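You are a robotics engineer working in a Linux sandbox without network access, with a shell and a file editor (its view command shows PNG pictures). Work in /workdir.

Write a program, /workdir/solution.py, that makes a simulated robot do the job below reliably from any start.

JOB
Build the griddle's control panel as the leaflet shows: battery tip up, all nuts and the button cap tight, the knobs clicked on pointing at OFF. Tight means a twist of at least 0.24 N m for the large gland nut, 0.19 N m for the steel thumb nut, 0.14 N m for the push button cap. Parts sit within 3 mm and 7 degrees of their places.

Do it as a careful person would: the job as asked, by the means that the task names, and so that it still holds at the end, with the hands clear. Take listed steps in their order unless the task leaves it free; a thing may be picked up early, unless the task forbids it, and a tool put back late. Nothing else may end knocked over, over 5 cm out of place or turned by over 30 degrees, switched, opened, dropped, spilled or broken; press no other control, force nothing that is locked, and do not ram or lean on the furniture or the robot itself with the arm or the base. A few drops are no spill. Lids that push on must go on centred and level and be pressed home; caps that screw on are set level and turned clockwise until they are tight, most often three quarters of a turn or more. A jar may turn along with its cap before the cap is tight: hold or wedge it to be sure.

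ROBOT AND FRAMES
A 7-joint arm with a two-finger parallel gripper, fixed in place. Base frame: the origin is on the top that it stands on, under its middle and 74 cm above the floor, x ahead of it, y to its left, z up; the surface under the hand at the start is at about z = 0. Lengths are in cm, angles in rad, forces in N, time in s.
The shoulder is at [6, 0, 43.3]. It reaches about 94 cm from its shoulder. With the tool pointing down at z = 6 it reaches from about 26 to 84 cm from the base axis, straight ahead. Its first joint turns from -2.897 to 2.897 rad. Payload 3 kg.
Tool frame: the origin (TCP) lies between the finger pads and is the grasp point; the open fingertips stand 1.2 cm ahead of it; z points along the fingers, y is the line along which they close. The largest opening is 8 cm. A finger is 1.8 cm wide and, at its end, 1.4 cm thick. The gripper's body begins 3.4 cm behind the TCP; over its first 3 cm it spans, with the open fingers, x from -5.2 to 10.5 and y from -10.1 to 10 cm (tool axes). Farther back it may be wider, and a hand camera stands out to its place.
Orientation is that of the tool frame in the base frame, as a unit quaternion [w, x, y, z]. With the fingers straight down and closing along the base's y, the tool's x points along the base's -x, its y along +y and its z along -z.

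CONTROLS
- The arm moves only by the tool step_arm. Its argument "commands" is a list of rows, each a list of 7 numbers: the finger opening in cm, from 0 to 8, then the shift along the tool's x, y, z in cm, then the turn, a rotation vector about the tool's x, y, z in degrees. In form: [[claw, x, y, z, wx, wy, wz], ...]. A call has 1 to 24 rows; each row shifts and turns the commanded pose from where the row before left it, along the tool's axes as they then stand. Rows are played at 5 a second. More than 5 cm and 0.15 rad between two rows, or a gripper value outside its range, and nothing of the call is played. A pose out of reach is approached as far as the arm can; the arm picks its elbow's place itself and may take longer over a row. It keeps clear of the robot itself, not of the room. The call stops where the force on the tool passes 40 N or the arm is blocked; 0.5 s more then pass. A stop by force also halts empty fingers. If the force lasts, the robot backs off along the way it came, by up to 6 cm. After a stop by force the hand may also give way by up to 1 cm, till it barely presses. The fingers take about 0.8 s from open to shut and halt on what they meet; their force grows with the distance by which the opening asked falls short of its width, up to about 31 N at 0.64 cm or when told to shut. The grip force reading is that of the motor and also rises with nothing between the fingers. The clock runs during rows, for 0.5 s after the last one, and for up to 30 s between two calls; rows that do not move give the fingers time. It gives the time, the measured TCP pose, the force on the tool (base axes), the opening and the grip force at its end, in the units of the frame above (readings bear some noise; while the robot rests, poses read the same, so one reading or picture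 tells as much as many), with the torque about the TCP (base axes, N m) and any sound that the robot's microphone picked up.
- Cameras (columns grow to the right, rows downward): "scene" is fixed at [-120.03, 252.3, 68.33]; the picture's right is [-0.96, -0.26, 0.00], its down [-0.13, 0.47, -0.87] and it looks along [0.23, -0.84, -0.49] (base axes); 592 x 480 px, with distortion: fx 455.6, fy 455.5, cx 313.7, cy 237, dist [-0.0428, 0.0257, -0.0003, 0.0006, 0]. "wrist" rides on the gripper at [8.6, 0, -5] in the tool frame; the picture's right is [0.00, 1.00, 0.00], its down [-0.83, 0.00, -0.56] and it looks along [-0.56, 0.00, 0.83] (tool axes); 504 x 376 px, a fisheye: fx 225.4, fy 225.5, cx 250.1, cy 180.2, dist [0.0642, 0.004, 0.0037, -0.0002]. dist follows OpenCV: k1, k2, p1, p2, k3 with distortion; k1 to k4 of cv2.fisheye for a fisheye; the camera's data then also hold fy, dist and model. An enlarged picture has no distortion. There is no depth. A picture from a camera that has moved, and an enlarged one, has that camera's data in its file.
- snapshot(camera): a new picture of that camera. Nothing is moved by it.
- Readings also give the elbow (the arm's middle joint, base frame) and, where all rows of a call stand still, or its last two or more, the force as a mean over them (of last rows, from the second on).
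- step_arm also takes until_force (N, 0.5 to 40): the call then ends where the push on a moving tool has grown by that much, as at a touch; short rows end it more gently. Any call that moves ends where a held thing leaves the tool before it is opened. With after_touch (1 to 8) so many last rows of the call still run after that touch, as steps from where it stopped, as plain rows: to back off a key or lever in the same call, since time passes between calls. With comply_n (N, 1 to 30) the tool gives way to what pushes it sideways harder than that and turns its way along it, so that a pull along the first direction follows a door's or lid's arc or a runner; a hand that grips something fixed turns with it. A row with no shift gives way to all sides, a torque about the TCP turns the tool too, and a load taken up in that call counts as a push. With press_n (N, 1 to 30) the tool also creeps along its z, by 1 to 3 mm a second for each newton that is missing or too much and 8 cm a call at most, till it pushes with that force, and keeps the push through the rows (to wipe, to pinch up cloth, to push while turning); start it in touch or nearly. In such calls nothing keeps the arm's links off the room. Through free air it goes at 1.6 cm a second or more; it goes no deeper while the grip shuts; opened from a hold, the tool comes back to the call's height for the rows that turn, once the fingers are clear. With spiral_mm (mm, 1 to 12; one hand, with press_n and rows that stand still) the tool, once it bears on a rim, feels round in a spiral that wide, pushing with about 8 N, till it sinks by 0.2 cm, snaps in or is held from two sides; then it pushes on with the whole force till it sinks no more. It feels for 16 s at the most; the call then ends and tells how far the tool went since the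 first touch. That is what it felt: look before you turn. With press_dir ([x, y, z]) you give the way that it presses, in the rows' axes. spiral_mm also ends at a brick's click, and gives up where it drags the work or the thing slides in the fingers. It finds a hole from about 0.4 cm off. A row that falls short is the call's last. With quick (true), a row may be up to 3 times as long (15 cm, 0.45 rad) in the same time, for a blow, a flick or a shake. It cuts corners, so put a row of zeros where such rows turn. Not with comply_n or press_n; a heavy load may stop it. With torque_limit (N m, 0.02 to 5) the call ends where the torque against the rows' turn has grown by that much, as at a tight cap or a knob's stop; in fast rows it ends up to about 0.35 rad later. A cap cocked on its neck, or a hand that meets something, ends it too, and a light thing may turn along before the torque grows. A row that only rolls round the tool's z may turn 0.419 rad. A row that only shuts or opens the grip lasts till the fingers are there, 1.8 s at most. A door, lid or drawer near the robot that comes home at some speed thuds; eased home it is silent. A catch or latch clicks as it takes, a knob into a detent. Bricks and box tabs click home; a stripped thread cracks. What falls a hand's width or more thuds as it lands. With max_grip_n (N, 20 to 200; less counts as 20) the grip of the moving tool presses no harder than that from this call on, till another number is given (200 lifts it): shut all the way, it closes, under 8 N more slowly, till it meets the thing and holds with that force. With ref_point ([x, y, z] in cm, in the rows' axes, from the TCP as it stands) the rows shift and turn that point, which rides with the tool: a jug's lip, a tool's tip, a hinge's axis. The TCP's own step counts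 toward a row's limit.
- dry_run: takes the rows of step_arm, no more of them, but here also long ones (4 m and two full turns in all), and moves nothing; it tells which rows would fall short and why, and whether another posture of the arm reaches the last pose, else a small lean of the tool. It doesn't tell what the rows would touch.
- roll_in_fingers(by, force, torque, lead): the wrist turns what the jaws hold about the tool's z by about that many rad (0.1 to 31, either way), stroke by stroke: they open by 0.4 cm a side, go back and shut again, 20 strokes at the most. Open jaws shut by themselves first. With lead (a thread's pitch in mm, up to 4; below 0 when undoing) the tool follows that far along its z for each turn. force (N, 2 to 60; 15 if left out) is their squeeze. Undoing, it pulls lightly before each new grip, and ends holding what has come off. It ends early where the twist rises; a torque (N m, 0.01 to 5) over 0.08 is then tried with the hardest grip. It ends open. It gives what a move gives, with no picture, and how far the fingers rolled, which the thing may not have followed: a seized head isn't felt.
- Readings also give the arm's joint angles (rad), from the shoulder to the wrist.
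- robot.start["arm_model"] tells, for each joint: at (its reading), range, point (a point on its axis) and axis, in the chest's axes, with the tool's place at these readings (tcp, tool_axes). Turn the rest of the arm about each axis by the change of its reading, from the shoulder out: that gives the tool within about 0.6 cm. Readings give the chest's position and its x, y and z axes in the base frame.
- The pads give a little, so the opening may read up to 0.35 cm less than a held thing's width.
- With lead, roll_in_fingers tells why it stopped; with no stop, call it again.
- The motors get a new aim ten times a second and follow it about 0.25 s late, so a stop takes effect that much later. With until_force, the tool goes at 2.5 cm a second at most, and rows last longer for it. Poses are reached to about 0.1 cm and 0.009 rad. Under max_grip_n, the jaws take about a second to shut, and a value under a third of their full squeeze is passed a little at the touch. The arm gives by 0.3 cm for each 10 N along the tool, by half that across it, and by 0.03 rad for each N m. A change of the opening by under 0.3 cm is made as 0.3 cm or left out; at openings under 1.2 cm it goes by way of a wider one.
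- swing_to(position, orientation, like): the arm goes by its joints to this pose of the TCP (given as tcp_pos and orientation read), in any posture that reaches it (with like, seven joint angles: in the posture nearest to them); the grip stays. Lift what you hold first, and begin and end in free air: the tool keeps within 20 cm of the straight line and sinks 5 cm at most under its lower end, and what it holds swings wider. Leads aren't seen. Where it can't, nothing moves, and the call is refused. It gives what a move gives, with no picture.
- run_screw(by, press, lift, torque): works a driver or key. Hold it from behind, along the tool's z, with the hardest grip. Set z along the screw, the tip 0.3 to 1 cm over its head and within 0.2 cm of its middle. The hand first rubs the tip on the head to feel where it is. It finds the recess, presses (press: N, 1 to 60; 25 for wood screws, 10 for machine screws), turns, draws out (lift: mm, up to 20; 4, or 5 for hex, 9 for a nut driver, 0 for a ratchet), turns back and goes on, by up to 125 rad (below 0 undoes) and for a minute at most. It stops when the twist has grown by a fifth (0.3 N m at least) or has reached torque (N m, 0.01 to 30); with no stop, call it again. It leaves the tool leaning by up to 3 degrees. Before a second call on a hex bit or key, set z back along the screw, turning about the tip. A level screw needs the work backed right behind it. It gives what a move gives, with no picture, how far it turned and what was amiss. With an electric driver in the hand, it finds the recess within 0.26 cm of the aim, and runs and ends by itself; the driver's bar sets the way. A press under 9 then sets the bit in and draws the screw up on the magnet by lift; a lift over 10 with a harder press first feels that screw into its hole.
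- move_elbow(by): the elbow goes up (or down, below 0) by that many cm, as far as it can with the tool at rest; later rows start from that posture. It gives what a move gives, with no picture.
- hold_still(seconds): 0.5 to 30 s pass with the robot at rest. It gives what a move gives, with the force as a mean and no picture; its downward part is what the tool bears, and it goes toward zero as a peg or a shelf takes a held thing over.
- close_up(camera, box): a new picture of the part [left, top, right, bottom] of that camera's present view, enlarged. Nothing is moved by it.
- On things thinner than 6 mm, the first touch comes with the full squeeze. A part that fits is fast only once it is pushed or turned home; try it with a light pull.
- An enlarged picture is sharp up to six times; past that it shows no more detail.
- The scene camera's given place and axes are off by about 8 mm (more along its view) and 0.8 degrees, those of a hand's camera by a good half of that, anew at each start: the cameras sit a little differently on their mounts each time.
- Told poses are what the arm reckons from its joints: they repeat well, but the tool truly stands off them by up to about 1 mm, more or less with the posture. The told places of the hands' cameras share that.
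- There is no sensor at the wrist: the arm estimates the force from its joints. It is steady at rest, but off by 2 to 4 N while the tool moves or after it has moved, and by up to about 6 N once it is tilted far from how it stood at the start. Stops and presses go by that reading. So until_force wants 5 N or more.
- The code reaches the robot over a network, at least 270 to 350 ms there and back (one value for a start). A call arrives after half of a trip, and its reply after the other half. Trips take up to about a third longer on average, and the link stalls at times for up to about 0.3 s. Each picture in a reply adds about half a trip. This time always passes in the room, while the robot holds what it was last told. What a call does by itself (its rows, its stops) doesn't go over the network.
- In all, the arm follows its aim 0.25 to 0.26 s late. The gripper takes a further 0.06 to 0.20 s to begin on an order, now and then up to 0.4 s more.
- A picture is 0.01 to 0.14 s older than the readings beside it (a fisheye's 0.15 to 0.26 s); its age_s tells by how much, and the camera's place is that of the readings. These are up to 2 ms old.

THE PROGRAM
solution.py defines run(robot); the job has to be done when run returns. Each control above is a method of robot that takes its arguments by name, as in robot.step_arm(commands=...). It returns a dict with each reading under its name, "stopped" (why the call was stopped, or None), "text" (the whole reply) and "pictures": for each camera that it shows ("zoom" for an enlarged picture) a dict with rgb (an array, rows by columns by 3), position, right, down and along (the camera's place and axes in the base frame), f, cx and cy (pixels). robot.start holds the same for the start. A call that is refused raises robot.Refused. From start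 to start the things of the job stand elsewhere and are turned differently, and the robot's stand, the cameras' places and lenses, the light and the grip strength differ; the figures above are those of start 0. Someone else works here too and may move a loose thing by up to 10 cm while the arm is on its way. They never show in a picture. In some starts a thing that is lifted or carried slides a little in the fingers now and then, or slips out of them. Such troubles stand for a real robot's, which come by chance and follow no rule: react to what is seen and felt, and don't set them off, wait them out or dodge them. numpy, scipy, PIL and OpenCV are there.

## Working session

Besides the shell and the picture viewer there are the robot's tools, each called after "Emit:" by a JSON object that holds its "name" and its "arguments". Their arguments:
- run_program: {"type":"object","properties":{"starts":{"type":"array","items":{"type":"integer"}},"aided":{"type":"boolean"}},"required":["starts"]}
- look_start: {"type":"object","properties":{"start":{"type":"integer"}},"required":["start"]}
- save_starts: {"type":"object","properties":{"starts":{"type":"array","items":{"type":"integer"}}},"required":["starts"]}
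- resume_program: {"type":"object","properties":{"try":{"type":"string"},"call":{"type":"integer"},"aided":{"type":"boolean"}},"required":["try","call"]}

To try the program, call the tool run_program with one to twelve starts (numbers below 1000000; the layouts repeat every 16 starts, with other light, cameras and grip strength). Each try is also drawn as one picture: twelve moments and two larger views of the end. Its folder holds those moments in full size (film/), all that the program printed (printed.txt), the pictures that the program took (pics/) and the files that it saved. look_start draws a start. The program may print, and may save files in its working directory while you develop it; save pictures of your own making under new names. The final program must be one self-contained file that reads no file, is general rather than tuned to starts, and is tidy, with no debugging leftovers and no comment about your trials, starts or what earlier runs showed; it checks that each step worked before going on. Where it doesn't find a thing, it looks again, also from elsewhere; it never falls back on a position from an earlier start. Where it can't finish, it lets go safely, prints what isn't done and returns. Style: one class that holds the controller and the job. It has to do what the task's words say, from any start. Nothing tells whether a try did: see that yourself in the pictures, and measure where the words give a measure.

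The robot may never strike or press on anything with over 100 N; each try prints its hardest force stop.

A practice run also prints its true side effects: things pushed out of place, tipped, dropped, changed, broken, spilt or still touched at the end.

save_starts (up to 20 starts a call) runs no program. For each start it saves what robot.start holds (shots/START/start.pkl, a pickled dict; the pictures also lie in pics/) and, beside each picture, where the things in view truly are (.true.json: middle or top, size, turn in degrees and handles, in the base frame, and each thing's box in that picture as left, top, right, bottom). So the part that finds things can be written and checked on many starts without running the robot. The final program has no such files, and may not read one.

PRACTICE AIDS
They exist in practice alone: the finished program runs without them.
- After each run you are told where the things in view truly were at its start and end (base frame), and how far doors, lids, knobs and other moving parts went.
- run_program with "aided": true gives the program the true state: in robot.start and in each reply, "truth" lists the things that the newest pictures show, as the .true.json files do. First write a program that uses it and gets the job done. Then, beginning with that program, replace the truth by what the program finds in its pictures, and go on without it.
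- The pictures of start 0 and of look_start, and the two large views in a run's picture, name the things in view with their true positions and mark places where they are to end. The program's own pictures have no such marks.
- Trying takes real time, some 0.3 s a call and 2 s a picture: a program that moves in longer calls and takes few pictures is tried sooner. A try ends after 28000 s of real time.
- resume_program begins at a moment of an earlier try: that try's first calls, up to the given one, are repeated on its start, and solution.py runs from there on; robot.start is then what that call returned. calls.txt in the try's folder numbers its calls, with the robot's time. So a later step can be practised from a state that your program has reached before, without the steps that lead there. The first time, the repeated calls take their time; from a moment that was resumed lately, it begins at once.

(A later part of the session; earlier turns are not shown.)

```bash
cd /workdir; cat dev/harness.py dev/full.py dev/recover.py dev/st.py dev/ov.py dev/why.py dev/lg.sh; ls dev runs
```

```text
import pickle, base64, time as _time, zlib
np.set_printoptions(precision=2, suppress=True, linewidth=220)
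PARTS = {p.name: p for p in (*TRAY_PARTS[0], *TRAY_PARTS[1], FASCIA_PART)}
SHAPE_NAMES = {id(v): k for k, v in list(globals().items()) if isinstance(v, Shape)}

class NoRobot:
    n = 0
    def log(s, *a): print(*a)

class Spy:
    def __init__(s, robot, n=0):
        s.r, s.start, s.Refused, s.n = robot, robot.start, robot.Refused, n
        s.f = open('log.txt', 'w'); s.truth = []; s.pics = []; s.t = 0
    def log(s, *a): print(*a, file=s.f, flush=True)
    def __getattr__(s, name):
        def call(**k):
            d = ' '.join('%s=%s' % (a[:5], b if not isinstance(b, float) else round(b, 2)) for a, b in k.items() if a not in ('commands', 'press_dir', 'like', 'orientation', 'camera', 'position', 'box'))
            if 'commands' in k:
                c = np.array(k['commands']); m = c[:, 1:].sum(0); d += ' %dr c%.1f [%.2f %.2f %.2f %.0fd]' % (len(c), c[-1, 0], *m[:3], m[5])
            try: o = getattr(s.r, name)(**k)
            except s.Refused as e:
                s.log('   REFUSED', name, d, str(e)[:120]); raise
            s.n += 1; s.t = o.get('time', s.t); s.last = o
            if name == 'swing_to' and not o['stopped']: s.log('  #%d swing %.1f %.1f %.1f' % (s.n, *o['tcp_pos']), np.round(o['joint angles'], 1).tolist(), o.get('heard') or '')
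            elif name not in ('snapshot', 'close_up', 'dry_run'):
                extra = {a: str(b)[:150] for a, b in o.items() if a not in KNOWN and not a.startswith('joints allow') and not a.startswith('stopped in') and a not in ('mean force', 'stops so far')}
                s.log('  #%d t%.0f %s %s > %.2f %.2f %.2f F %.0f %.0f %.1f Tz %.2f w%.2f' % (s.n, s.t, name[:4], d.strip(), *o['tcp_pos'], *o['contact_force'], o['wrist_torque'][2], o['width']), ('STOP ' + str(o['stopped'])[8:60]) if o['stopped'] else '', extra or '')
            elif name == 'dry_run' and o.get('would fall short'): s.log('  #%d short' % s.n, str(o['would fall short'])[:150])
            if 'truth' in o and o.get('pictures'): s.truth = o['truth']
            return o
        return call
KNOWN = {'stopped', 'text', 'time', 'tcp_pos', 'orientation', 'contact_force', 'wrist_torque', 'width', 'grasp_force', 'joint angles', 'elbow', 'chest position', 'chest axes', 'pictures', 'truth'}

class Dev(PanelBuilder):
    depth = 0
    def log(s, *a): s.robot.log(*a)
    def view_from(s, picture):
        v = super().view_from(picture); v.fields['n'] = s.robot.n
        if s.robot.n and not isinstance(s.robot, NoRobot):
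            p = dict(picture); p['rgb'] = cv2.imencode('.png', p['rgb'])[1]
            pickle.dump(dict(pic=p, pos=s.pos, rot=s.rot, width=s.width, state=s.state(), truth=s.robot.truth), open('v%03d.pkl' % s.robot.n, 'wb'))
        return v
    def state(s):
        d = {k: v for k, v in s.__dict__.items() if k not in ('robot', 'reply', 'lens', 'depth', 'fits', 'dice') and not callable(v)}
        def enc(x):
            if isinstance(x, Loose): return ('L', x.part.name, x.pos, x.rot)
            if isinstance(x, Step): return ('S', STEPS.index(x) if x in STEPS else [(t.part.name, t.x) for t in STEPS].index((x.part.name, x.x)))
            if isinstance(x, Part): return ('P', x.name)
            if isinstance(x, Sighting): return ('G', *x)
            if isinstance(x, Solid): return ('W', *x)
            if isinstance(x, list): return [enc(y) for y in x]
            return x
        d = {k: enc(v) for k, v in d.items()}
        d['lens'] = tuple(s.lens._replace(rgb=None, log=None, fields={}))
        return d
    def restore(s, d):
        def dec(x):
            if isinstance(x, tuple) and x and isinstance(x[0], str):
                return PARTS[x[1]] if x[0] == 'P' else Loose(PARTS[x[1]], *x[2:]) if x[0] == 'L' else STEPS[x[1]] if x[0] == 'S' else Solid(*x[1:]) if x[0] == 'W' else Sighting(*x[1:])
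            if isinstance(x, list): return [dec(y) for y in x]
            return x
        s.slips, s.dice, s.variety, s.panel_top, s.snapped = [], np.random.default_rng(0), 0.0, 8.0, False
        s.margin, s.tumbled, s.joint_error = 0.05, [], np.zeros(7)
        s.__dict__.update({k: dec(v) for k, v in d.items()})
        s.lens = View(*d['lens'])._replace(rgb=np.zeros((376, 504, 3), np.float32))
    def checkpoint(s, tag=''):
        pickle.dump(s.state(), open('c%03d.pkl' % s.robot.n, 'wb')); s.log('CHECKPOINT', s.robot.n, tag)
    def show(s, kind, view, shape, pos, seen):
        name = SHAPE_NAMES.get(id(shape), 'station')
        if not hasattr(s, 'fits'): s.fits = []
        s.fits.append((view.fields.get('n'), name, tuple(shape), seen.pos, seen.rot, seen.score, s.mount_error.copy()))
        s.log('     %s %s v%s s%.2f %.2f %.2f %.2f d %.2f %.2f %.2f' % (kind, name, view.fields.get('n'), seen.score, *seen.pos, *(seen.pos - pos)), 'yaw %.1f tilt %.1f' % (np.degrees(heading(seen.rot[:, 0])), np.degrees(np.arccos(np.clip(seen.rot[2, 2], -1, 1)))))
    def locate(s, view, shape, pos, rot, *a, **k):
        s.depth += 1; seen = super().locate(view, shape, pos, rot, *a, **k); s.depth -= 1
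        if not s.depth: s.show('locate', view, shape, pos, seen)
        return seen
    def fit(s, views, shape, pos, rot, *a, **k):
        seen = super().fit(views, shape, pos, rot, *a, **k)
        if not s.depth: s.show('fit', views[0], shape, pos, seen)
        return seen
    def hunt(s, views, shape, middle, *a, **k):
        s.depth += 1; seen = super().hunt(views, shape, middle, *a, **k); s.depth -= 1
        s.show('hunt', views[0], shape, middle, seen); return seen
    def spot(s, view, part, *a, **k):
        s.depth += 1; found = super().spot(view, part, *a, **k); s.depth -= 1
        for seen in found: s.show('spot', view, part.shape, seen.pos, seen)
        return found
    def lie_of(s, views, part, middle):
        s.depth += 1; seen = super().lie_of(views, part, middle); s.depth -= 1
        s.log('     LIE', part.name, [v.fields['n'] for v in views], middle.round(2).tolist())
        if seen: s.show('lie', views[0], part.shape, middle - seen.rot[:, 2] * part.height / 2, seen)
        return seen
    def calibrate(s):
        s.depth += 1; r = super().calibrate(); s.depth -= 1; s.log('   calibrate', r, s.mount_error.round(3).tolist(), s.joint_error.round(4).tolist()); return r
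    def take_stock(s, *a, **k):
        s.depth += 1; super().take_stock(*a, **k); s.depth -= 1
        s.log('   stock:', '; '.join('%s %s' % (t.part.name, t.pos.round(1)) for t in s.loose))

    def do_step(s, step):
        s.checkpoint('before ' + step.part.name); t = s.robot.t; s.tries = 0
        try: return super().do_step(step)
        finally: s.summary = getattr(s, 'summary', '') + ' %s%s:%.0f' % (step.part.name.split()[-1][:3], '(%d)' % s.tries if s.tries > 1 else '', s.robot.t - t)
    def note(s, reply):
        try: return super().note(reply)
        except Slip:
            s.log('SLIP at', s.pos); print('SLIP', s.robot.n, s.pos); raise

def _traced(name):
    def f(s, *a, **k):
        if name == 'try_step': s.tries += 1
        t0 = _time.process_time(); s.log('>', name, *[(x.part.name, getattr(x, 'x', None) if isinstance(x, Step) else x.pos) if isinstance(x, (Step, Loose)) else x.name if isinstance(x, Part) else '' for x in a])
        r = getattr(PanelBuilder, name)(s, *a, **k)
        s.log('<', name, r if isinstance(r, (bool, np.bool_, float, str, type(None))) else '', 'cpu %.1f' % (_time.process_time() - t0), ('held', s.held.pos, s.held.rot[:, 2]) if s.held else ''); return r
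    return f
for _n in TRACED:
    if hasattr(PanelBuilder, _n): setattr(Dev, _n, _traced(_n))

def run(robot):
    spy = Spy(robot, RESUME[0] if RESUME else 0)
    if RESUME:
        a = Dev.__new__(Dev); a.robot = spy; a.restore(pickle.loads(zlib.decompress(base64.b64decode(RESUME[1]))))
        if 'tcp_pos' in robot.start: a.note(robot.start)
    else: a = Dev(spy)
    try: main(a)
    finally:
        pickle.dump(getattr(a, 'fits', []), open('fits.pkl', 'wb')); print(getattr(a, 'summary', ''), '| calls', spy.n, 'time %.0f' % spy.t, 'cpu %.0f' % _time.process_time())

def main(a):
    if RESUME:
        a.prepare = lambda: None
        global STEPS
        todo, a.do_step = a.do_step, lambda step: a.done.remove(step) if step in a.done else todo(step)
    a.build()

def truth_near(a, part, pos):
    key = 'cap' if part is CAP_PART else part.name
    T = [t for t in a.robot.truth if key in t['name'] and 'tray' not in t['name'] and 'camp' not in t['name']]
    T = [t for t in T if all(np.linalg.norm((np.array(t['centre']) - u)[:2]) > 1.2 for u in a.others)]
    t = min(T, key=lambda t: np.linalg.norm(t['centre'] - pos), default=None)
    return t and ('%s t%s' % (t['centre'], t.get('tilt')))

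def drop(a, rng, thing, step):
    part = thing.part
    u = rng.uniform(0, 1) if rng.random() < (0.6 if part in SLENDER else 0.9) else -1
    goal = a.on_panel(step.x)
    if u < 0:
        a.move(a.pos * FLAT + (0.4 + a.held.pos[2] + rng.uniform(2.5, 6)) * UP); v = rot_z(rng.uniform(0, 6.28)) @ (0.6, 0, 0)
    else:
        pos = (thing.pos * (1 - u) + goal * u) * FLAT + (10.0 + a.held.pos[2] + rng.uniform(0, 2.5)) * UP
        v = unit((goal - thing.pos) * FLAT) * rng.uniform(0.5, 3) * min(1, 5 * u, 5 - 5 * u)
        opts = [(0.0, [(pos - 2 * v, tool_down(y, l)), (pos + v, tool_down(y, l))]) for y in np.arange(8) * 0.785 for l in [rng.uniform(-0.2, 0.2)]]
        a.go_to_best([o for o in opts if min(a.air_room(*p) for p in o[1]) > 0.3])
    d = [float(x) for x in v @ a.rot]; a.lose_track(a.pos); a.claw = a.opening_for(part)
    a.play([[0.0, *d, 0, 0, 0], [a.claw, *d, 0, 0, 0], [a.claw, *d, 0, 0, 0], [a.claw, 0, 0, 0, 0, 0, 0]])
    a.rise()

def recover(a, step):
    part, story = step.part, []
    for attempt in range(7):
        a.variety, a.margin = 0.6 * min(attempt, 4), 0.3 if attempt % 3 == 2 else 0.05
        try:
            if a.held is None:
                known = [t for t in a.find(part) if all(np.linalg.norm((t.pos - u)[:2]) > 1.2 for u in a.others)]
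                if not known: story.append('notfound'); break
                t = known[0]; m = t.pos + t.rot[:, 2] * part.height / 2
                story.append('t%.0f' % np.degrees(np.arccos(np.clip(t.rot[2, 2], -1, 1))))
                a.log('KNOWN', part.name, m.round(1), story[-1], 'truth', truth_near(a, part, m))
                if not a.take(t, step): story.append('miss'); continue
            if a.held.rot[2, 2] < -0.97 and a.grips(part):
                story.append('OK'); a.tumbled = []; a.put_down(); return story
            story.append('down' if a.put_down() else 'nodown')
        except Slip: story.append('slip'); a.rise()
        except Failure: story.append('lost'); break
    if a.held: a.put_down()
    return story

def main(a):
    rng = np.random.default_rng(int(abs(a.pos[0] * 1000 + a.robot.start['joint angles'][0] * 1e5)) + SEED)
    a.prepare()
    for part in (SPINDLE_PART, KNOB_PART): a.find(part)
    for part in PICK:
        step = [s for s in STEPS if s.part is part][rng.integers(2) * (part not in (BATTERY_PART, CAP_PART))]
        things = [t for t in a.loose if t.part is part and a.stands(t)]
        if not things: continue
        a.others = [t.pos for t in things[1:]]; a.tumbled = []; a.slips = []; a.variety = 0
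        try:
            if not a.take(things[0], step): continue
            drop(a, rng, things[0], step)
        except Slip: a.rise()
        a.checkpoint('dropped ' + part.name); t0 = a.robot.t
        story = recover(a, step); a.log('STORY', part.name, story)
        print(part.name, ' '.join(story), '%.0fs' % (a.robot.t - t0))
SEED = 0
PICK = (SPINDLE_PART, BATTERY_PART, GLAND_PART, BUSH_PART, KNOB_PART, CAP_PART, BEZEL_PART, THUMB_PART)
import sys,pickle,glob
sys.path.insert(0,'/workdir/dev')
_s=''.join(open(f).read() for f in sorted(glob.glob('/workdir/src/[a-y]_*.py')))+'\nRESUME=None\nTRACED=[]\n'+open('/workdir/dev/harness.py').read()
open('/tmp/stsrc.py','w').write(_s); exec(compile(_s,'/tmp/stsrc.py','exec'))
from data import mont
def restore(run,n=None):
    f='/workdir/runs/%s/v%03d.pkl'%(run,n) if n else sorted(glob.glob('/workdir/runs/%s/v*.pkl'%run))[-1]
    e=pickle.load(open(f,'rb')); a=Dev.__new__(Dev); a.robot=NoRobot(); a.restore(e['state'])
    p=e['pic']; p['rgb']=cv2.imdecode(p['rgb'],1); a.v=a.view_from(p); a.truth=e['truth']
    return a
def overlay(a,v,items,k=1,gamma=0.7):
    im=cv2.resize(np.clip((v.rgb/255)**gamma*255,0,255).astype(np.uint8),None,fx=k,fy=k,interpolation=cv2.INTER_CUBIC)
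    for sh,s in items:
        P,_=a.trace(v,sh,s[0],s[1],6/k); ok=a.in_sight(v,P); U=(a.project(v,P)+0.5)*k-0.5
        for u,o in zip(U,ok):
            if np.abs(u).max()<5000: cv2.circle(im,tuple(np.round(u).astype(int).tolist()),1,(0,255,0) if o else (255,0,255),-1)
    return im
"""ov.py run n1 n2r ... : overlays of the fits on views"""
import sys; sys.path.insert(0,'/workdir/dev')
from st import *
run=sys.argv[1]; fits=pickle.load(open('/workdir/runs/%s/fits.pkl'%run,'rb')); ims=[];lab=[]
for n in sys.argv[2:]:
    raw=n.endswith('r'); n=int(n.rstrip('r')); a=restore(run,n); F=[f for f in fits if f[0]==n and not raw]
    ims.append(overlay(a,a.v,[(Shape(*f[2]),(f[3],f[4])) for f in F])); lab.append('%d '%n+' '.join('%s %.2f'%(f[1][:5],f[5]) for f in F[:4]))
mont(ims,cols=3 if len(ims)!=4 else 2,labels=lab)
"""why.py RUN... : the tail of each failed try_step"""
import sys,glob,re
for f in sum([sorted(glob.glob('/workdir/runs/%s*/log.txt'%r)) for r in sys.argv[1:]],[]):
    L=open(f).read().split('\n'); start=0
    for i,l in enumerate(L):
        if l.startswith('> try_step'):
            if start and not L[start].endswith('ok'): pass
            start=i
        if l.startswith('< try_step False') or l.startswith('SLIP'):
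            B=[x for x in L[start:i+1] if not re.search('swing [-0-9]|REFUSED|stock:|TRAY|LEAFLET|> check|< check|spot |> look|< look',x)]
            tag='slide' if any('slide_f' in x for x in B) else ''
            print('==',f.split('/')[-2],L[start][11:],tag)
            if not tag: print('\n'.join(re.sub(r" cpu.*| tilt 0.0|\{'stops.*",'',x)[:140] for x in B[1:-1] if not x.startswith('> take'))[-520:])
#!/bin/bash
# lg.sh RUN from_pattern to_pattern
awk "/$2/,/${3:-ZZZZ}/" /workdir/runs/$1/log.txt | grep -v "^  #.*swing\|> look_at\|> go_to_turn\|< look_at\|< go_to" | sed -e "s/{'stops so far.*//" -e 's/STOP in \(row [0-9]*\).*{/STOP \1 {/' -e 's/STOP in \(row [0-9]*\): the \(.....\).*/STOP \1 \2/' -e "s/ cpu .*//" -e 's/ tilt 0.0//' -e 's/ step / /' | cut -c1-${4:-140}
dev:
base.py
cal0.pkl
cal1.pkl
data.py
drop.py
e1.py
e2.py
e3.py
e4.py
e5.py
e6.py
e7.py
e8.py
fall.py
full.py
harness.py
kin.py
lg.sh
mont.py
off.py
ov.py
plan.py
playall.py
recover.py
st.py
stub.py
surv.py
survey_main.py
sus.py
top.py
vis0.py
vis1.py
why.py

runs:
002_start1
003_start1
004_start1
005_start1
006_start1
007_start1
008_start3
009_start0
009_start6
010_start1
010_start6
011_start0
011_start10
011_start11
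011_start12
011_start13
011_start2
011_start3
011_start4
011_start5
011_start7
011_start8
011_start9
012_start1
013_start1
014_start1
015_start1
016_start0
016_start1
016_start11
016_start14
016_start5
016_start9
017_start0
017_start1
017_start2
017_start3
017_start4
017_start5
017_start6
017_start7
018_start10
018_start11
018_start12
018_start13
018_start14
018_start15
018_start8
018_start9
019_start1
019_start3
019_start5
019_start9
020_start0
020_start2
020_start6
020_start8
021_start12
021_start2
021_start5
021_start6
022_start16
022_start19
022_start20
022_start23
022_start24
022_start29
023_start35
023_start40
023_start45
024_start40
025_start40
026_start40
027_start33
027_start37
027_start40
027_start43
```

View /workdir/start0/pics/000_wrist.png

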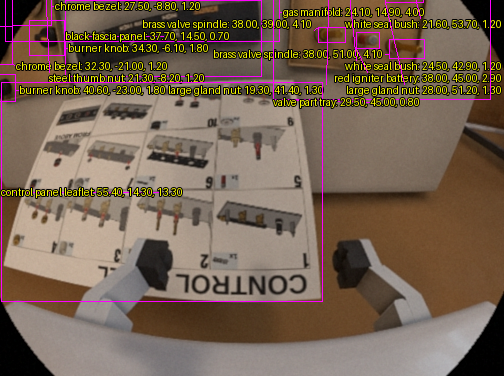

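```bash
cd /workdir; ls runs/027_start37 | grep -v pkl; ls runs/027_start37/film; dev/lg.sh 027_start37 "before fascia" ZZZZ 150 | head -120
```

```text
calls.txt
film
film.png
log.txt
pics
printed.txt
solution.py
00_0s.png
01_47s.png
02_79s.png
03_133s.png
04_167s.png
05_240s.png
06_305s.png
07_448s.png
08_561s.png
09_795s.png
10_941s.png
11_1099s.png
CHECKPOINT 268 before fascia
> try_step ('fascia', 0.0) 
> check_panel
     locate station v270 s0.73 32.21 -2.22 0.00 d -0.08 -0.06 0.00 yaw -136.0
< check_panel True
> check_fascia
     hunt FASCIA v272 s0.89 43.19 -12.67 -0.00 d 0.17 -0.15 -0.00 yaw -131.6
     fit FASCIA v272 s0.89 43.19 -12.67 -0.00 d -0.00 0.00 -0.00 yaw -131.6
     fit LEAFLET v273 s0.62 45.86 -19.53 0.00 d -0.51 -0.63 0.00 yaw -135.1
< check_fascia None
> take ('fascia', array([ 43.19, -12.67,  -0.  ])) ('fascia', 0.0)
> slide_fascia ('fascia', array([ 43.19, -12.67,  -0.  ]))
     locate FASCIA v277 s0.93 43.26 -12.50 -0.00 d 0.07 0.17 -0.00 yaw -131.5
  #278 t636 until=7.0 16r c5.8 [-0.05 -0.16 7.75 -0d] > 40.77 -15.11 4.19 F -2 3 -2.5 Tz 0.06 w5.83  
  #279 t641 until=6.0 24r c5.8 [-0.92 -0.05 2.14 -0d] > 40.76 -15.09 2.21 F -0 2 -1.6 Tz -0.07 w5.83 STOP row 22 force
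  #280 t642 1r c5.8 [0.06 0.00 -0.14 0d] > 40.74 -15.09 2.37 F 0 1 -3.2 Tz -0.12 w5.83  
  #281 t645 until=12.0 9r c5.8 [-2.29 -1.02 -0.98 0d] > 39.58 -12.73 2.43 F 2 0 -2.1 Tz -0.10 w5.83  
  #282 t646 1r c5.8 [0.78 -0.00 -1.84 0d] > 39.55 -12.65 4.35 F 0 3 -2.9 Tz -0.13 w5.83  
  #283 t648 3r c5.8 [2.55 -0.01 -5.98 0d] > 39.53 -12.64 10.85 F -0 2 -2.7 Tz -0.10 w5.83  
< slide_fascia None
< take False
< try_step False
> try_step ('fascia', 0.0) 
> check_panel
     locate station v285 s0.69 32.16 -2.16 0.00 d -0.06 0.06 -0.00 yaw -136.1
< check_panel True
> check_fascia
     hunt FASCIA v287 s0.83 42.06 -10.68 0.00 d -1.20 1.82 0.00 yaw 49.1
     fit FASCIA v287 s0.91 42.06 -10.68 0.00 d -0.00 0.00 0.00 yaw -130.9
     fit LEAFLET v288 s0.57 46.09 -19.23 0.00 d -0.28 -0.33 0.00 yaw -135.9
< check_fascia None
> take ('fascia', array([ 42.06, -10.68,   0.  ])) ('fascia', 0.0)
     locate FASCIA v291 s0.91 42.17 -10.58 -0.00 d 0.11 0.10 -0.00 yaw -131.0
  #292 t667 until=7.0 16r c6.6 [0.11 0.07 7.84 0d] > 42.25 -10.42 3.41 F 0 3 -2.0 Tz 0.00 w6.64  
  #293 t669 until=7.0 6r c6.6 [-0.11 0.04 1.66 -0d] > 42.19 -10.57 1.70 F 1 3 1.0 Tz 0.01 w6.64  
  #294 t671 1r c0.0 [0.00 0.00 0.00 0d] > 42.18 -10.63 1.72 F 2 2 1.8 Tz -0.12 w5.57  
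  #295 t673 6r c0.0 [0.10 -0.05 -9.98 0d] > 42.11 -10.46 11.70 F -1 1 -2.7 Tz 0.01 w5.57  
< take True
> line_up ('fascia', 0.0)
   REFUSED swing_to  it found no way there; nothing moved
   REFUSED swing_to  it found no way there; nothing moved
     locate FASCIA v300 s0.73 38.05 -8.39 13.23 d -0.00 -0.10 -0.08 yaw -135.8 tilt 0.2
     fit FASCIA v300 s0.81 38.05 -8.39 13.24 d -0.00 -0.01 0.01 yaw -135.8 tilt 0.5
     locate station v302 s0.34 37.79 3.26 -0.00 d 0.01 0.00 0.00 yaw 0.0
> check_panel
   REFUSED swing_to  it found no way there; nothing moved
     locate station v306 s0.13 32.10 -2.20 0.00 d -0.06 -0.04 0.00 yaw -136.0
     hunt station v306 s0.10 47.61 -16.11 -0.00 d 15.45 -13.95 -0.00 yaw -166.0
< check_panel False
   REFUSED swing_to  it found no way there; nothing moved
     locate FASCIA v312 s0.66 38.13 -8.24 13.28 d 0.00 0.00 -0.02 yaw -136.1 tilt 0.5
     fit FASCIA v312 s0.80 38.13 -8.24 13.30 d -0.00 -0.00 0.02 yaw -136.1 tilt 0.3
     locate station v314 s0.24 37.72 3.25 -0.00 d -0.05 -0.00 0.00 yaw 0.0
> check_panel
   REFUSED swing_to  it found no way there; nothing moved
     locate station v318 s0.03 30.69 -1.86 0.00 d -1.47 0.30 0.00 yaw -135.9
     hunt station v318 s0.16 23.33 -16.70 -0.00 d -8.82 -14.54 -0.00 yaw 162.9
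< check_panel False
   REFUSED swing_to  it found no way there; nothing moved
     locate FASCIA v324 s0.61 37.89 -8.36 13.29 d -0.13 -0.13 -0.04 yaw -135.8 tilt 0.2
     fit FASCIA v324 s0.80 37.88 -8.37 13.32 d -0.01 -0.01 0.03 yaw -135.6 tilt 0.1
     locate station v326 s0.18 37.70 3.27 -0.00 d -0.08 0.01 0.00 yaw 0.0
> check_panel
   REFUSED swing_to  it found no way there; nothing moved
     locate station v330 s0.21 32.14 -2.21 0.00 d -0.01 -0.05 0.00 yaw -136.1
     hunt station v330 s0.14 26.85 -7.41 0.00 d -5.31 -5.25 -0.00 yaw -149.7
< check_panel False
   REFUSED swing_to  it found no way there; nothing moved
     locate FASCIA v336 s0.64 38.03 -8.29 13.28 d 0.00 0.00 -0.02 yaw -136.4 tilt 0.3
     fit FASCIA v336 s0.79 38.02 -8.29 13.30 d -0.00 -0.00 0.02 yaw -136.4 tilt 0.1
     locate station v338 s0.25 37.72 3.21 -0.00 d -0.05 -0.04 0.00 yaw 0.0
> check_panel
   REFUSED swing_to  it found no way there; nothing moved
     locate station v342 s0.27 32.19 -2.25 0.00 d 0.03 -0.10 0.00 yaw -135.9
     hunt station v342 s0.23 32.44 -2.50 -0.00 d 0.28 -0.35 -0.00 yaw -138.7
< check_panel False
< line_up None
> put_down
  #346 t799 until=7.0 15r c0.0 [0.02 0.10 7.45 0d] > 44.96 31.49 3.79 F -1 1 -3.0 Tz 0.02 w5.57  
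  #347 t805 until=6.0 22r c0.0 [0.02 -0.05 2.18 -0d] > 45.01 31.50 1.74 F -0 4 1.6 Tz 0.05 w5.57  
  #348 t806 1r c6.6 [0.00 0.00 0.00 0d] > 45.01 31.47 1.75 F 0 0 -0.3 Tz 0.03 w6.58  
  #349 t808 6r c6.6 [-0.02 -0.18 -9.52 -0d] > 44.92 31.52 11.06 F -1 1 -1.2 Tz -0.10 w6.58  
< put_down True
< try_step False
> try_step ('fascia', 0.0) 
> check_panel
     locate station v351 s0.73 32.28 -2.26 0.00 d 0.12 -0.10 0.00 yaw -136.0
< check_panel True
> check_fascia
     hunt FASCIA v353 s0.93 45.30 31.00 0.00 d 0.38 -0.27 0.00 yaw -135.8
     fit FASCIA v353 s0.93 45.30 31.00 0.00 d 0.00 0.00 0.00 yaw -135.8
     fit LEAFLET v354 s0.00 46.37 -18.90 0.00 d 0.00 0.00 0.00 yaw -136.7
< check_fascia None
> take ('fascia', array([45.3, 31. ,  0. ])) ('fascia', 0.0)
     locate FASCIA v357 s0.91 45.24 31.06 -0.00 d -0.06 0.06 -0.00 yaw -136.0
  #358 t830 until=7.0 16r c6.6 [-0.01 -0.14 7.78 0d] > 45.15 31.23 3.38 F -2 2 -0.1 Tz 0.03 w6.58  
  #359 t832 until=7.0 6r c6.6 [-0.02 0.11 1.61 0d] > 45.25 31.18 2.66 F -0 3 0.8 Tz 0.04 w6.58 STOP row 5 force
  #360 t834 5r c6.6 [-0.05 0.01 -8.61 0d] > 45.17 31.06 11.25 F -0 2 -0.4 Tz 0.02 w6.58  
< take False
< try_step False
> try_step ('fascia', 0.0) 
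> check_panel
     locate station v362 s0.72 32.25 -2.27 0.00 d -0.03 -0.01 0.00 yaw -136.1
< check_panel True
> check_fascia
     hunt FASCIA v364 s0.92 52.28 34.74 -0.00 d 7.04 3.68 0.00 yaw -135.9
     fit FASCIA v364 s0.57 52.22 34.69 -0.00 d -0.06 -0.05 -0.00 yaw -135.9
     fit LEAFLET v365 s0.11 46.30 -19.20 0.00 d -0.06 -0.31 0.00 yaw -136.7
< check_fascia None
> take ('fascia', array([52.22, 34.69, -0.  ])) ('fascia', 0.0)
     locate FASCIA v368 s0.92 51.68 34.19 -0.00 d -0.54 -0.50 -0.00 yaw -136.0
< take False
< try_step False
> try_step ('fascia', 0.0) 
> check_panel
     locate station v370 s0.72 32.20 -2.19 0.00 d -0.05 0.08 -0.00 yaw -136.1
< check_panel True
> check_fascia
     hunt FASCIA v372 s0.92 51.69 34.22 -0.00 d 0.01 0.03 0.00 yaw -136.0
     fit FASCIA v372 s0.92 51.69 34.22 -0.00 d -0.00 -0.00 -0.00 yaw -136.0
```

```bash
cd /workdir; dev/lg.sh 027_start37 "before fascia" ZZZZ 150 | tail -n +121 | head -60; python dev/ov.py 027_start37 300 301r 302 314 326 338
```

```text
     fit LEAFLET v373 s0.27 46.32 -19.12 0.00 d -0.05 -0.22 0.00 yaw -135.9
< check_fascia None
> take ('fascia', array([51.69, 34.22, -0.  ])) ('fascia', 0.0)
     locate FASCIA v376 s0.91 51.79 34.29 -0.00 d 0.10 0.07 -0.00 yaw -136.0
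  #377 t871 until=7.0 16r c6.6 [0.06 0.02 7.76 -0d] > 52.78 35.38 3.58 F 0 1 0.4 Tz 0.07 w6.58  
  #378 t873 until=7.0 6r c6.6 [0.07 0.01 1.80 -0d] > 52.79 35.39 1.71 F -1 2 1.5 Tz -0.04 w6.58  
  #379 t875 1r c0.0 [0.00 0.00 0.00 0d] > 52.79 35.43 1.75 F -2 1 0.1 Tz 0.06 w5.60  
  #380 t877 6r c0.0 [0.03 0.04 -9.99 0d] > 52.83 35.33 11.82 F 0 2 -4.4 Tz -0.08 w5.60  
< take True
> line_up ('fascia', 0.0)
   REFUSED swing_to  it found no way there; nothing moved
     locate FASCIA v386 s0.63 38.05 -8.37 13.13 d -0.07 -0.08 -0.12 yaw -136.1 tilt 0.6
     fit FASCIA v386 s0.80 38.05 -8.38 13.15 d -0.00 -0.01 0.02 yaw -136.0 tilt 0.4
     locate station v388 s0.37 37.78 3.19 -0.00 d -0.04 -0.02 0.00 yaw 0.0
> check_panel
   REFUSED swing_to  it found no way there; nothing moved
     locate station v392 s0.35 32.21 -2.14 0.00 d 0.01 0.05 -0.00 yaw -136.0
     hunt station v392 s0.20 32.67 -2.69 0.00 d 0.47 -0.50 -0.00 yaw -141.5
< check_panel False
   REFUSED swing_to  it found no way there; nothing moved
     locate FASCIA v398 s0.60 38.14 -8.29 13.25 d 0.00 0.00 -0.02 yaw -135.8 tilt 0.3
     fit FASCIA v398 s0.79 38.14 -8.29 13.28 d 0.00 -0.00 0.02 yaw -135.7 tilt 0.2
     locate station v400 s0.30 37.77 3.21 -0.00 d -0.05 -0.00 0.00 yaw 0.0
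> check_panel
   REFUSED swing_to  it found no way there; nothing moved
     locate station v404 s0.29 32.17 -2.22 0.00 d -0.03 -0.03 0.00 yaw -136.2
     hunt station v404 s0.28 32.03 -2.13 -0.00 d -0.17 0.06 -0.00 yaw -134.6
< check_panel False
   REFUSED swing_to  it found no way there; nothing moved
     locate FASCIA v410 s0.28 38.13 -8.40 12.90 d -0.02 -0.07 -0.37 yaw -135.9 tilt 0.9
     fit FASCIA v410 s0.22 38.13 -8.40 12.90 d -0.00 0.00 0.00 yaw -135.9 tilt 0.9
     locate FASCIA v410 s0.09 37.60 -9.45 13.61 d -0.21 -0.79 -0.23 yaw -136.2 tilt 18.5
     fit FASCIA v410 s0.10 37.59 -9.46 13.61 d -0.01 -0.01 0.00 yaw -136.2 tilt 18.5
     locate FASCIA v410 s0.11 37.56 -9.34 13.38 d -0.32 -0.74 -0.31 yaw -136.1 tilt 12.9
     fit FASCIA v410 s0.14 37.56 -9.33 13.38 d 0.00 0.01 -0.00 yaw -136.1 tilt 12.8
     locate FASCIA v410 s0.18 37.45 -8.59 13.80 d -0.52 -0.07 0.27 yaw -136.1 tilt 8.7
     fit FASCIA v410 s0.18 37.46 -8.59 13.82 d 0.01 -0.00 0.02 yaw -136.2 tilt 8.6
     locate FASCIA v410 s0.27 37.59 -8.58 13.57 d -0.46 -0.15 0.18 yaw -136.7 tilt 4.1
     fit FASCIA v410 s0.24 37.60 -8.58 13.57 d 0.01 0.00 0.01 yaw -136.8 tilt 4.1
     locate FASCIA v410 s0.36 37.80 -8.57 12.74 d -0.35 -0.23 -0.53 yaw -136.1 tilt 1.0
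     fit FASCIA v410 s0.37 37.82 -8.55 12.75 d 0.01 0.01 0.01 yaw -136.3 tilt 1.2
     locate FASCIA v410 s0.55 37.96 -8.53 12.53 d -0.30 -0.30 -0.61 yaw -135.8 tilt 5.0
     fit FASCIA v410 s0.36 37.94 -8.53 12.52 d -0.01 0.01 -0.01 yaw -135.9 tilt 4.9
     locate FASCIA v410 s0.31 38.57 -8.51 12.77 d 0.20 -0.38 -0.27 yaw -135.9 tilt 9.3
     fit FASCIA v410 s0.22 38.58 -8.51 12.78 d 0.00 -0.00 0.01 yaw -135.9 tilt 9.3
     locate FASCIA v410 s0.18 38.70 -8.01 13.56 d 0.21 0.01 0.62 yaw -136.1 tilt 13.9
     fit FASCIA v410 s0.18 38.72 -7.98 13.55 d 0.02 0.03 -0.00 yaw -136.2 tilt 13.8
     locate FASCIA v410 s0.17 37.76 -8.71 13.50 d -0.86 -0.82 0.64 yaw -136.1 tilt 18.6
     fit FASCIA v410 s0.16 37.76 -8.71 13.50 d 0.01 0.00 0.00 yaw -136.0 tilt 18.6
     locate FASCIA v414 s0.40 38.24 -8.26 13.32 d 0.10 0.07 0.04 yaw -136.1 tilt 0.6
     fit FASCIA v414 s0.43 38.24 -8.27 13.32 d 0.01 -0.00 0.00 yaw -136.0 tilt 0.6
     locate station v416 s0.21 37.75 3.20 -0.00 d -0.07 -0.01 0.00 yaw -0.0
> check_panel
   REFUSED swing_to  it found no way there; nothing moved
     locate station v420 s0.28 32.20 -2.23 0.00 d 0.00 -0.04 0.00 yaw -136.0
     hunt station v420 s0.27 32.08 -2.16 -0.00 d -0.12 0.04 -0.00 yaw -134.7
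< check_panel False
< line_up None
> put_down
  #424 t980 until=7.0 16r c0.0 [0.24 0.01 7.99 0d] > 46.25 32.89 4.26 F -1 1 -2.6 Tz 0.03 w5.57  
```

View /workdir/m.png

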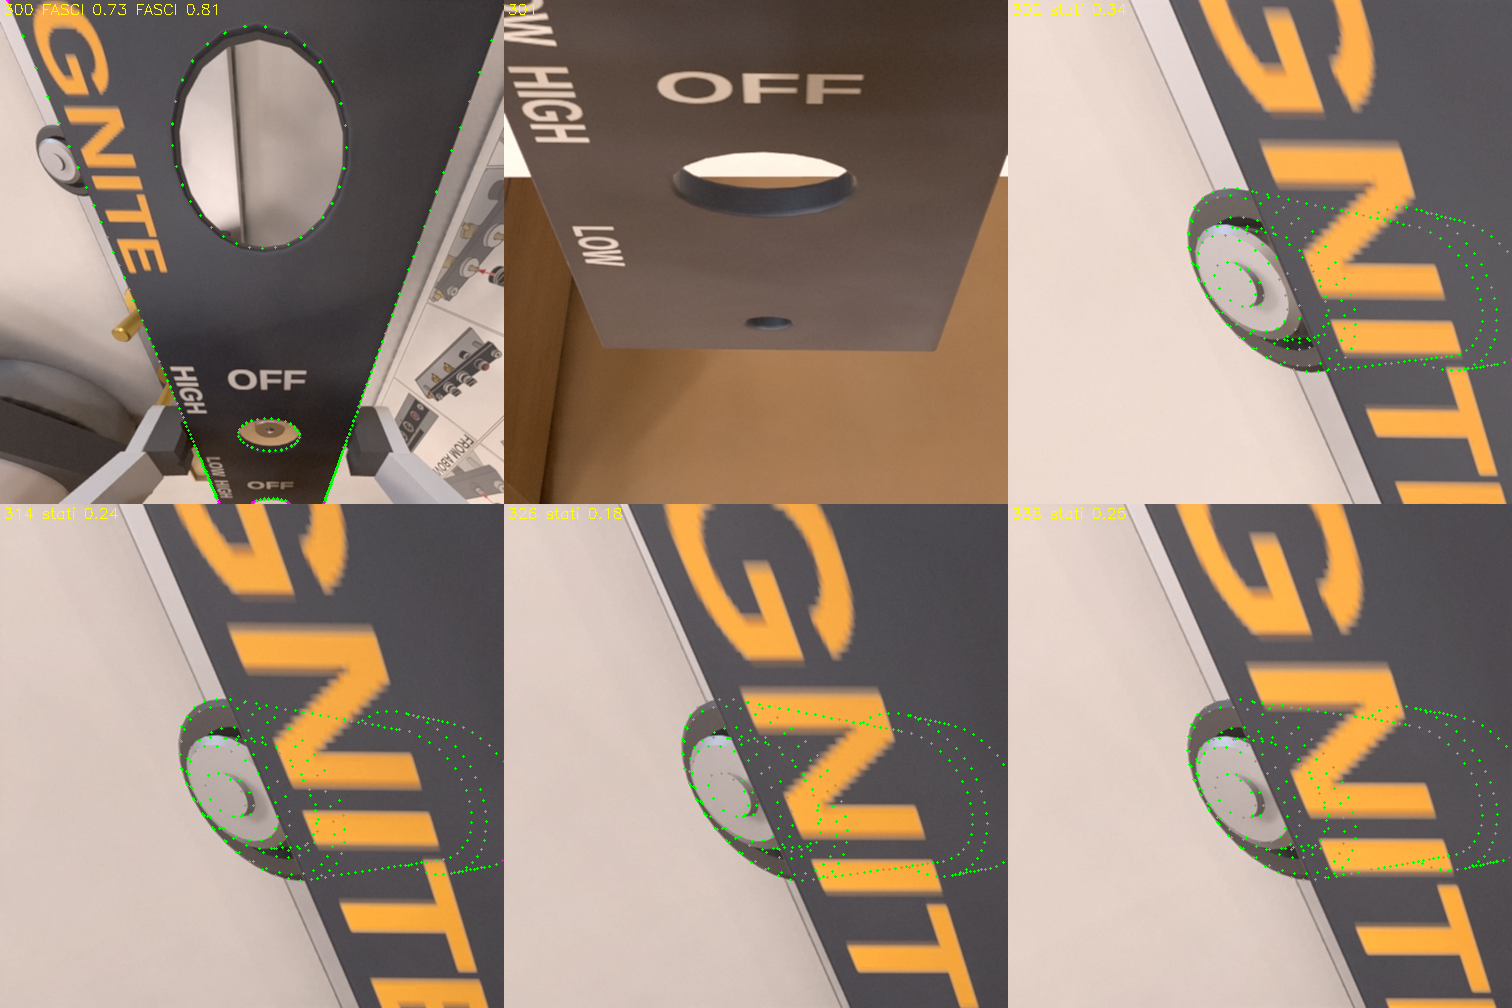

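```bash
cd /workdir; for f in runs/0{11,16,17,18,19,22,27}*/log.txt; do awk -v f=$f '/^> try_step/{s=$0} /^SLIP/{print f, s, $0, prev} {prev=$0}' $f; done | sed -e 's#runs/##' -e 's#/log.txt > try_step##' | cut -c1-210; ls runs/022*/printed.txt runs/027*/printed.txt | xargs tail -n 3
```

```text
022_start20 ('valve spindle', 7.2)  SLIP at [66.32 12.74 13.45]   #61 t128 step 5r c0.0 [-0.07 -0.03 -9.32 -0d] > 66.32 12.74 13.45 F -2 0 0.3 Tz -0.04 w0.00 STOP in row 4: the held thing left the tool; the com
027_start37 ('gland nut', 7.2)  SLIP at [59.67 17.43  9.18]   #186 t412 step 5r c0.0 [-0.04 0.06 -9.65 -0d] > 59.67 17.51 9.26 F -1 3 -4.0 Tz -0.12 w0.00 STOP in row 4: the held thing left the tool; the command
027_start37 ('fascia', 0.0)  SLIP at [38.05 -8.49 15.26]   #468 t1089 swin  > 38.12 -8.42 15.30 F 1 3 -1.8 Tz 0.02 w0.00 STOP  thing left the tool; the commanded pose is now the  {'heard': 'thud'}
027_start43 ('thumb nut', -13.5)  SLIP at [33.18 28.68 14.57]   #314 t663 swin  > 33.26 28.67 14.60 F -1 -1 1.9 Tz 0.07 w0.00 STOP  thing left the tool; the commanded pose is now the  {'heard': 'thud'}
==> runs/022_start16/printed.txt <==
The control panel is built.
 spi:36 spi:36 bus:43 bus:39 nut:153 nut:195 bat:44 fas(2):87 nut(2):199 nut:256 cap:108 bez:37 bez:40 kno:57 kno:51 | calls 712 time 1473 cpu 105

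==> runs/022_start19/printed.txt <==
Stopped: the manifold, the leaflet and the trays were not all found.
Not done: valve spindle, valve spindle, seal bush, seal bush, gland nut, gland nut, battery, fascia, thumb nut, thumb nut, button cap, bezel, bezel, knob, knob.
 | calls 30 time 106 cpu 61

==> runs/022_start20/printed.txt <==
SLIP 61 [66.32 12.74 13.45]
The control panel is built.
 spi:33 spi(2):51 bus:40 bus(5):94 nut:103 nut:125 bat:38 fas(3):129 nut(2):185 nut:215 cap:99 bez:36 bez:37 kno:50 kno:52 | calls 673 time 1372 cpu 130

==> runs/022_start23/printed.txt <==
The control panel is built.
 spi:34 spi:35 bus:41 bus:37 nut:134 nut:176 bat:36 fas(2):84 nut:143 nut:201 cap:94 bez:35 bez:38 kno:52 kno(3):95 | calls 670 time 1299 cpu 103

==> runs/022_start24/printed.txt <==
Stopped: the manifold, the leaflet and the trays were not all found.
Not done: valve spindle, valve spindle, seal bush, seal bush, gland nut, gland nut, battery, fascia, thumb nut, thumb nut, button cap, bezel, bezel, knob, knob.
 | calls 30 time 103 cpu 60

==> runs/022_start29/printed.txt <==
The control panel is built.
 spi:34 spi:36 bus:38 bus:38 nut:143 nut:155 bat:37 fas(2):86 nut:145 nut:211 cap:86 bez(2):64 bez:36 kno:54 kno(2):82 | calls 640 time 1316 cpu 97

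==> runs/027_start33/printed.txt <==
The control panel is built.
 spi:34 spi:34 bus(2):58 bus:38 nut:156 nut:134 bat:28 fas:44 nut:146 nut:173 cap(2):110 bez:36 bez:40 kno:52 kno:52 | calls 636 time 1291 cpu 105

==> runs/027_start37/printed.txt <==
Stopped: no fascia was found.
Not done: fascia, thumb nut, thumb nut, button cap, bezel, bezel, knob, knob.
 spi:34 spi:32 bus:44 bus:38 nut:112 nut(2):176 bat:29 fas(7):498 | calls 474 time 1099 cpu 253

==> runs/027_start40/printed.txt <==
The control panel is built.
 spi:35 spi:35 bus:42 bus:37 nut:134 nut:152 bat:49 fas(4):188 nut(2):194 nut:214 cap:84 bez:39 bez:45 kno:58 kno:53 | calls 694 time 1496 cpu 176

==> runs/027_start43/printed.txt <==
SLIP 314 [33.18 28.68 14.57]
The control panel is built.
 spi:35 spi:37 bus:41 bus:37 nut:110 nut:116 bat:30 fas(2):86 nut(2):221 nut:201 cap:115 bez:36 bez(2):79 kno(4):119 kno:53 | calls 693 time 1456 cpu 189awk: fatal: cannot open file `runs/011*/log.txt' for reading: No such file or directory
```

```bash
cd /workdir; dev/lg.sh 027_start37 "SLIP at .5" ZZZZ 150 | tail -n 20; python - <<'E'
import cv2
im=cv2.imread('/workdir/runs/027_start37/film.png'); print(im.shape)
E
```

```text
     fit FASCIA v458 s0.79 38.14 -8.21 13.32 d 0.00 0.01 0.01 yaw -136.1 tilt 0.4
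     locate station v460 s0.31 26.85 -7.19 0.00 d -0.17 -0.04 -0.00 yaw 0.0
> check_panel
   REFUSED swing_to  it found no way there; nothing moved
     locate station v464 s0.20 32.12 -2.14 0.00 d -0.09 0.01 0.00 yaw -135.8
     hunt station v464 s0.19 33.47 -4.07 0.00 d 1.26 -1.91 -0.00 yaw -154.7
< check_panel False
   REFUSED swing_to  it found no way there; nothing moved
  #468 t1089 swin  > 38.12 -8.42 15.30 F 1 3 -1.8 Tz 0.02 w0.00 STOP  thing left the tool; the commanded pose is now the  {'heard': 'thud'}
SLIP at [38.05 -8.49 15.26]
  #469 t1090 1r c6.6 [0.00 0.00 0.00 0d] > 38.12 -8.40 15.29 F 1 3 -1.8 Tz 0.02 w6.58  
> try_step ('fascia', 0.0) 
> check_panel
     locate station v472 s0.70 32.17 -2.21 0.00 d -0.04 -0.06 0.00 yaw -136.0
< check_panel True
> check_fascia
< check_fascia None
> check_panel
     locate station v474 s0.70 32.15 -2.25 0.00 d -0.01 -0.05 0.00 yaw -136.0
< check_panel True
(1000, 1280, 3)
```

```bash
cd /workdir; for f in runs/0{16,17,18,19,20,21,23,24,25,26}*/log.txt; do awk -v f=$f '/^> (try_step|take)/{s=$0} /^SLIP/{print f, s, $0, prev} {prev=$0}' $f; done | sed -e 's#runs/##' -e 's#/log.txt > ##' -e 's/array([^)]*)//' -e 's/STOP.*thing left.*now the/LEFT/' | cut -c1-190; cat runs/027_start37/calls.txt | sed -n 466,470p | cut -c1-300
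```

```text
020_start2take ('valve spindle', ) ('valve spindle', 7.2) SLIP at [73.5  19.89 14.43]   #72 t143 step 5r c0.0 [0.04 0.04 -9.36 -0d] > 73.50 19.89 14.43 F -1 -1 -0.6 Tz -0.04 w0.00 LEFT measu
020_start8take ('valve spindle', ) ('valve spindle', 0.0) SLIP at [37.98 40.02 14.53]   #43 t104 step 5r c0.0 [0.01 0.06 -9.30 -0d] > 37.98 40.02 14.53 F 0 1 1.0 Tz 0.27 w0.00 LEFT measured 
020_start8take ('thumb nut', ) ('thumb nut', 13.5) SLIP at [32.43 15.17 13.12]   #491 t979 swin  > 32.43 15.17 13.12 F 0 0 1.7 Tz 0.30 w0.00 LEFT measured one 
021_start2take ('battery', ) ('battery', 0.0) SLIP at [70.01  8.34 14.13]   #75 t149 step 6r c0.0 [-0.04 -0.00 -9.69 0d] > 70.01 8.34 14.13 F -0 1 0.0 Tz -0.08 w0.00 STOP in row 6: the held 
021_start2take ('gland nut', ) ('gland nut', 0.0) SLIP at [59.48 33.39  9.84]   #133 t260 step 5r c0.0 [0.02 0.01 -9.36 0d] > 59.48 33.39 9.84 F -2 -0 -0.3 Tz 0.01 w0.00 STOP in row 4: the h
023_start45take ('battery', ) ('battery', -7.8) SLIP at [35.04 35.69 14.56]   #202 t692 swin  > 35.04 35.69 14.56 F 0 -0 0.4 Tz 0.17 w0.00 LEFT  
023_start45take ('battery', ) ('battery', -7.8) SLIP at [27.47 41.06 14.27]   #220 t747 swin  > 27.47 41.06 14.27 F 1 -1 0.4 Tz 0.27 w0.00 LEFT  {'heard': 'thud'}
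466 1084.2 s swing_to
467 1086.6 s swing_to
468 1088.8 s swing_to
469 1090.4 s step_arm
470 1093.4 s swing_to
```

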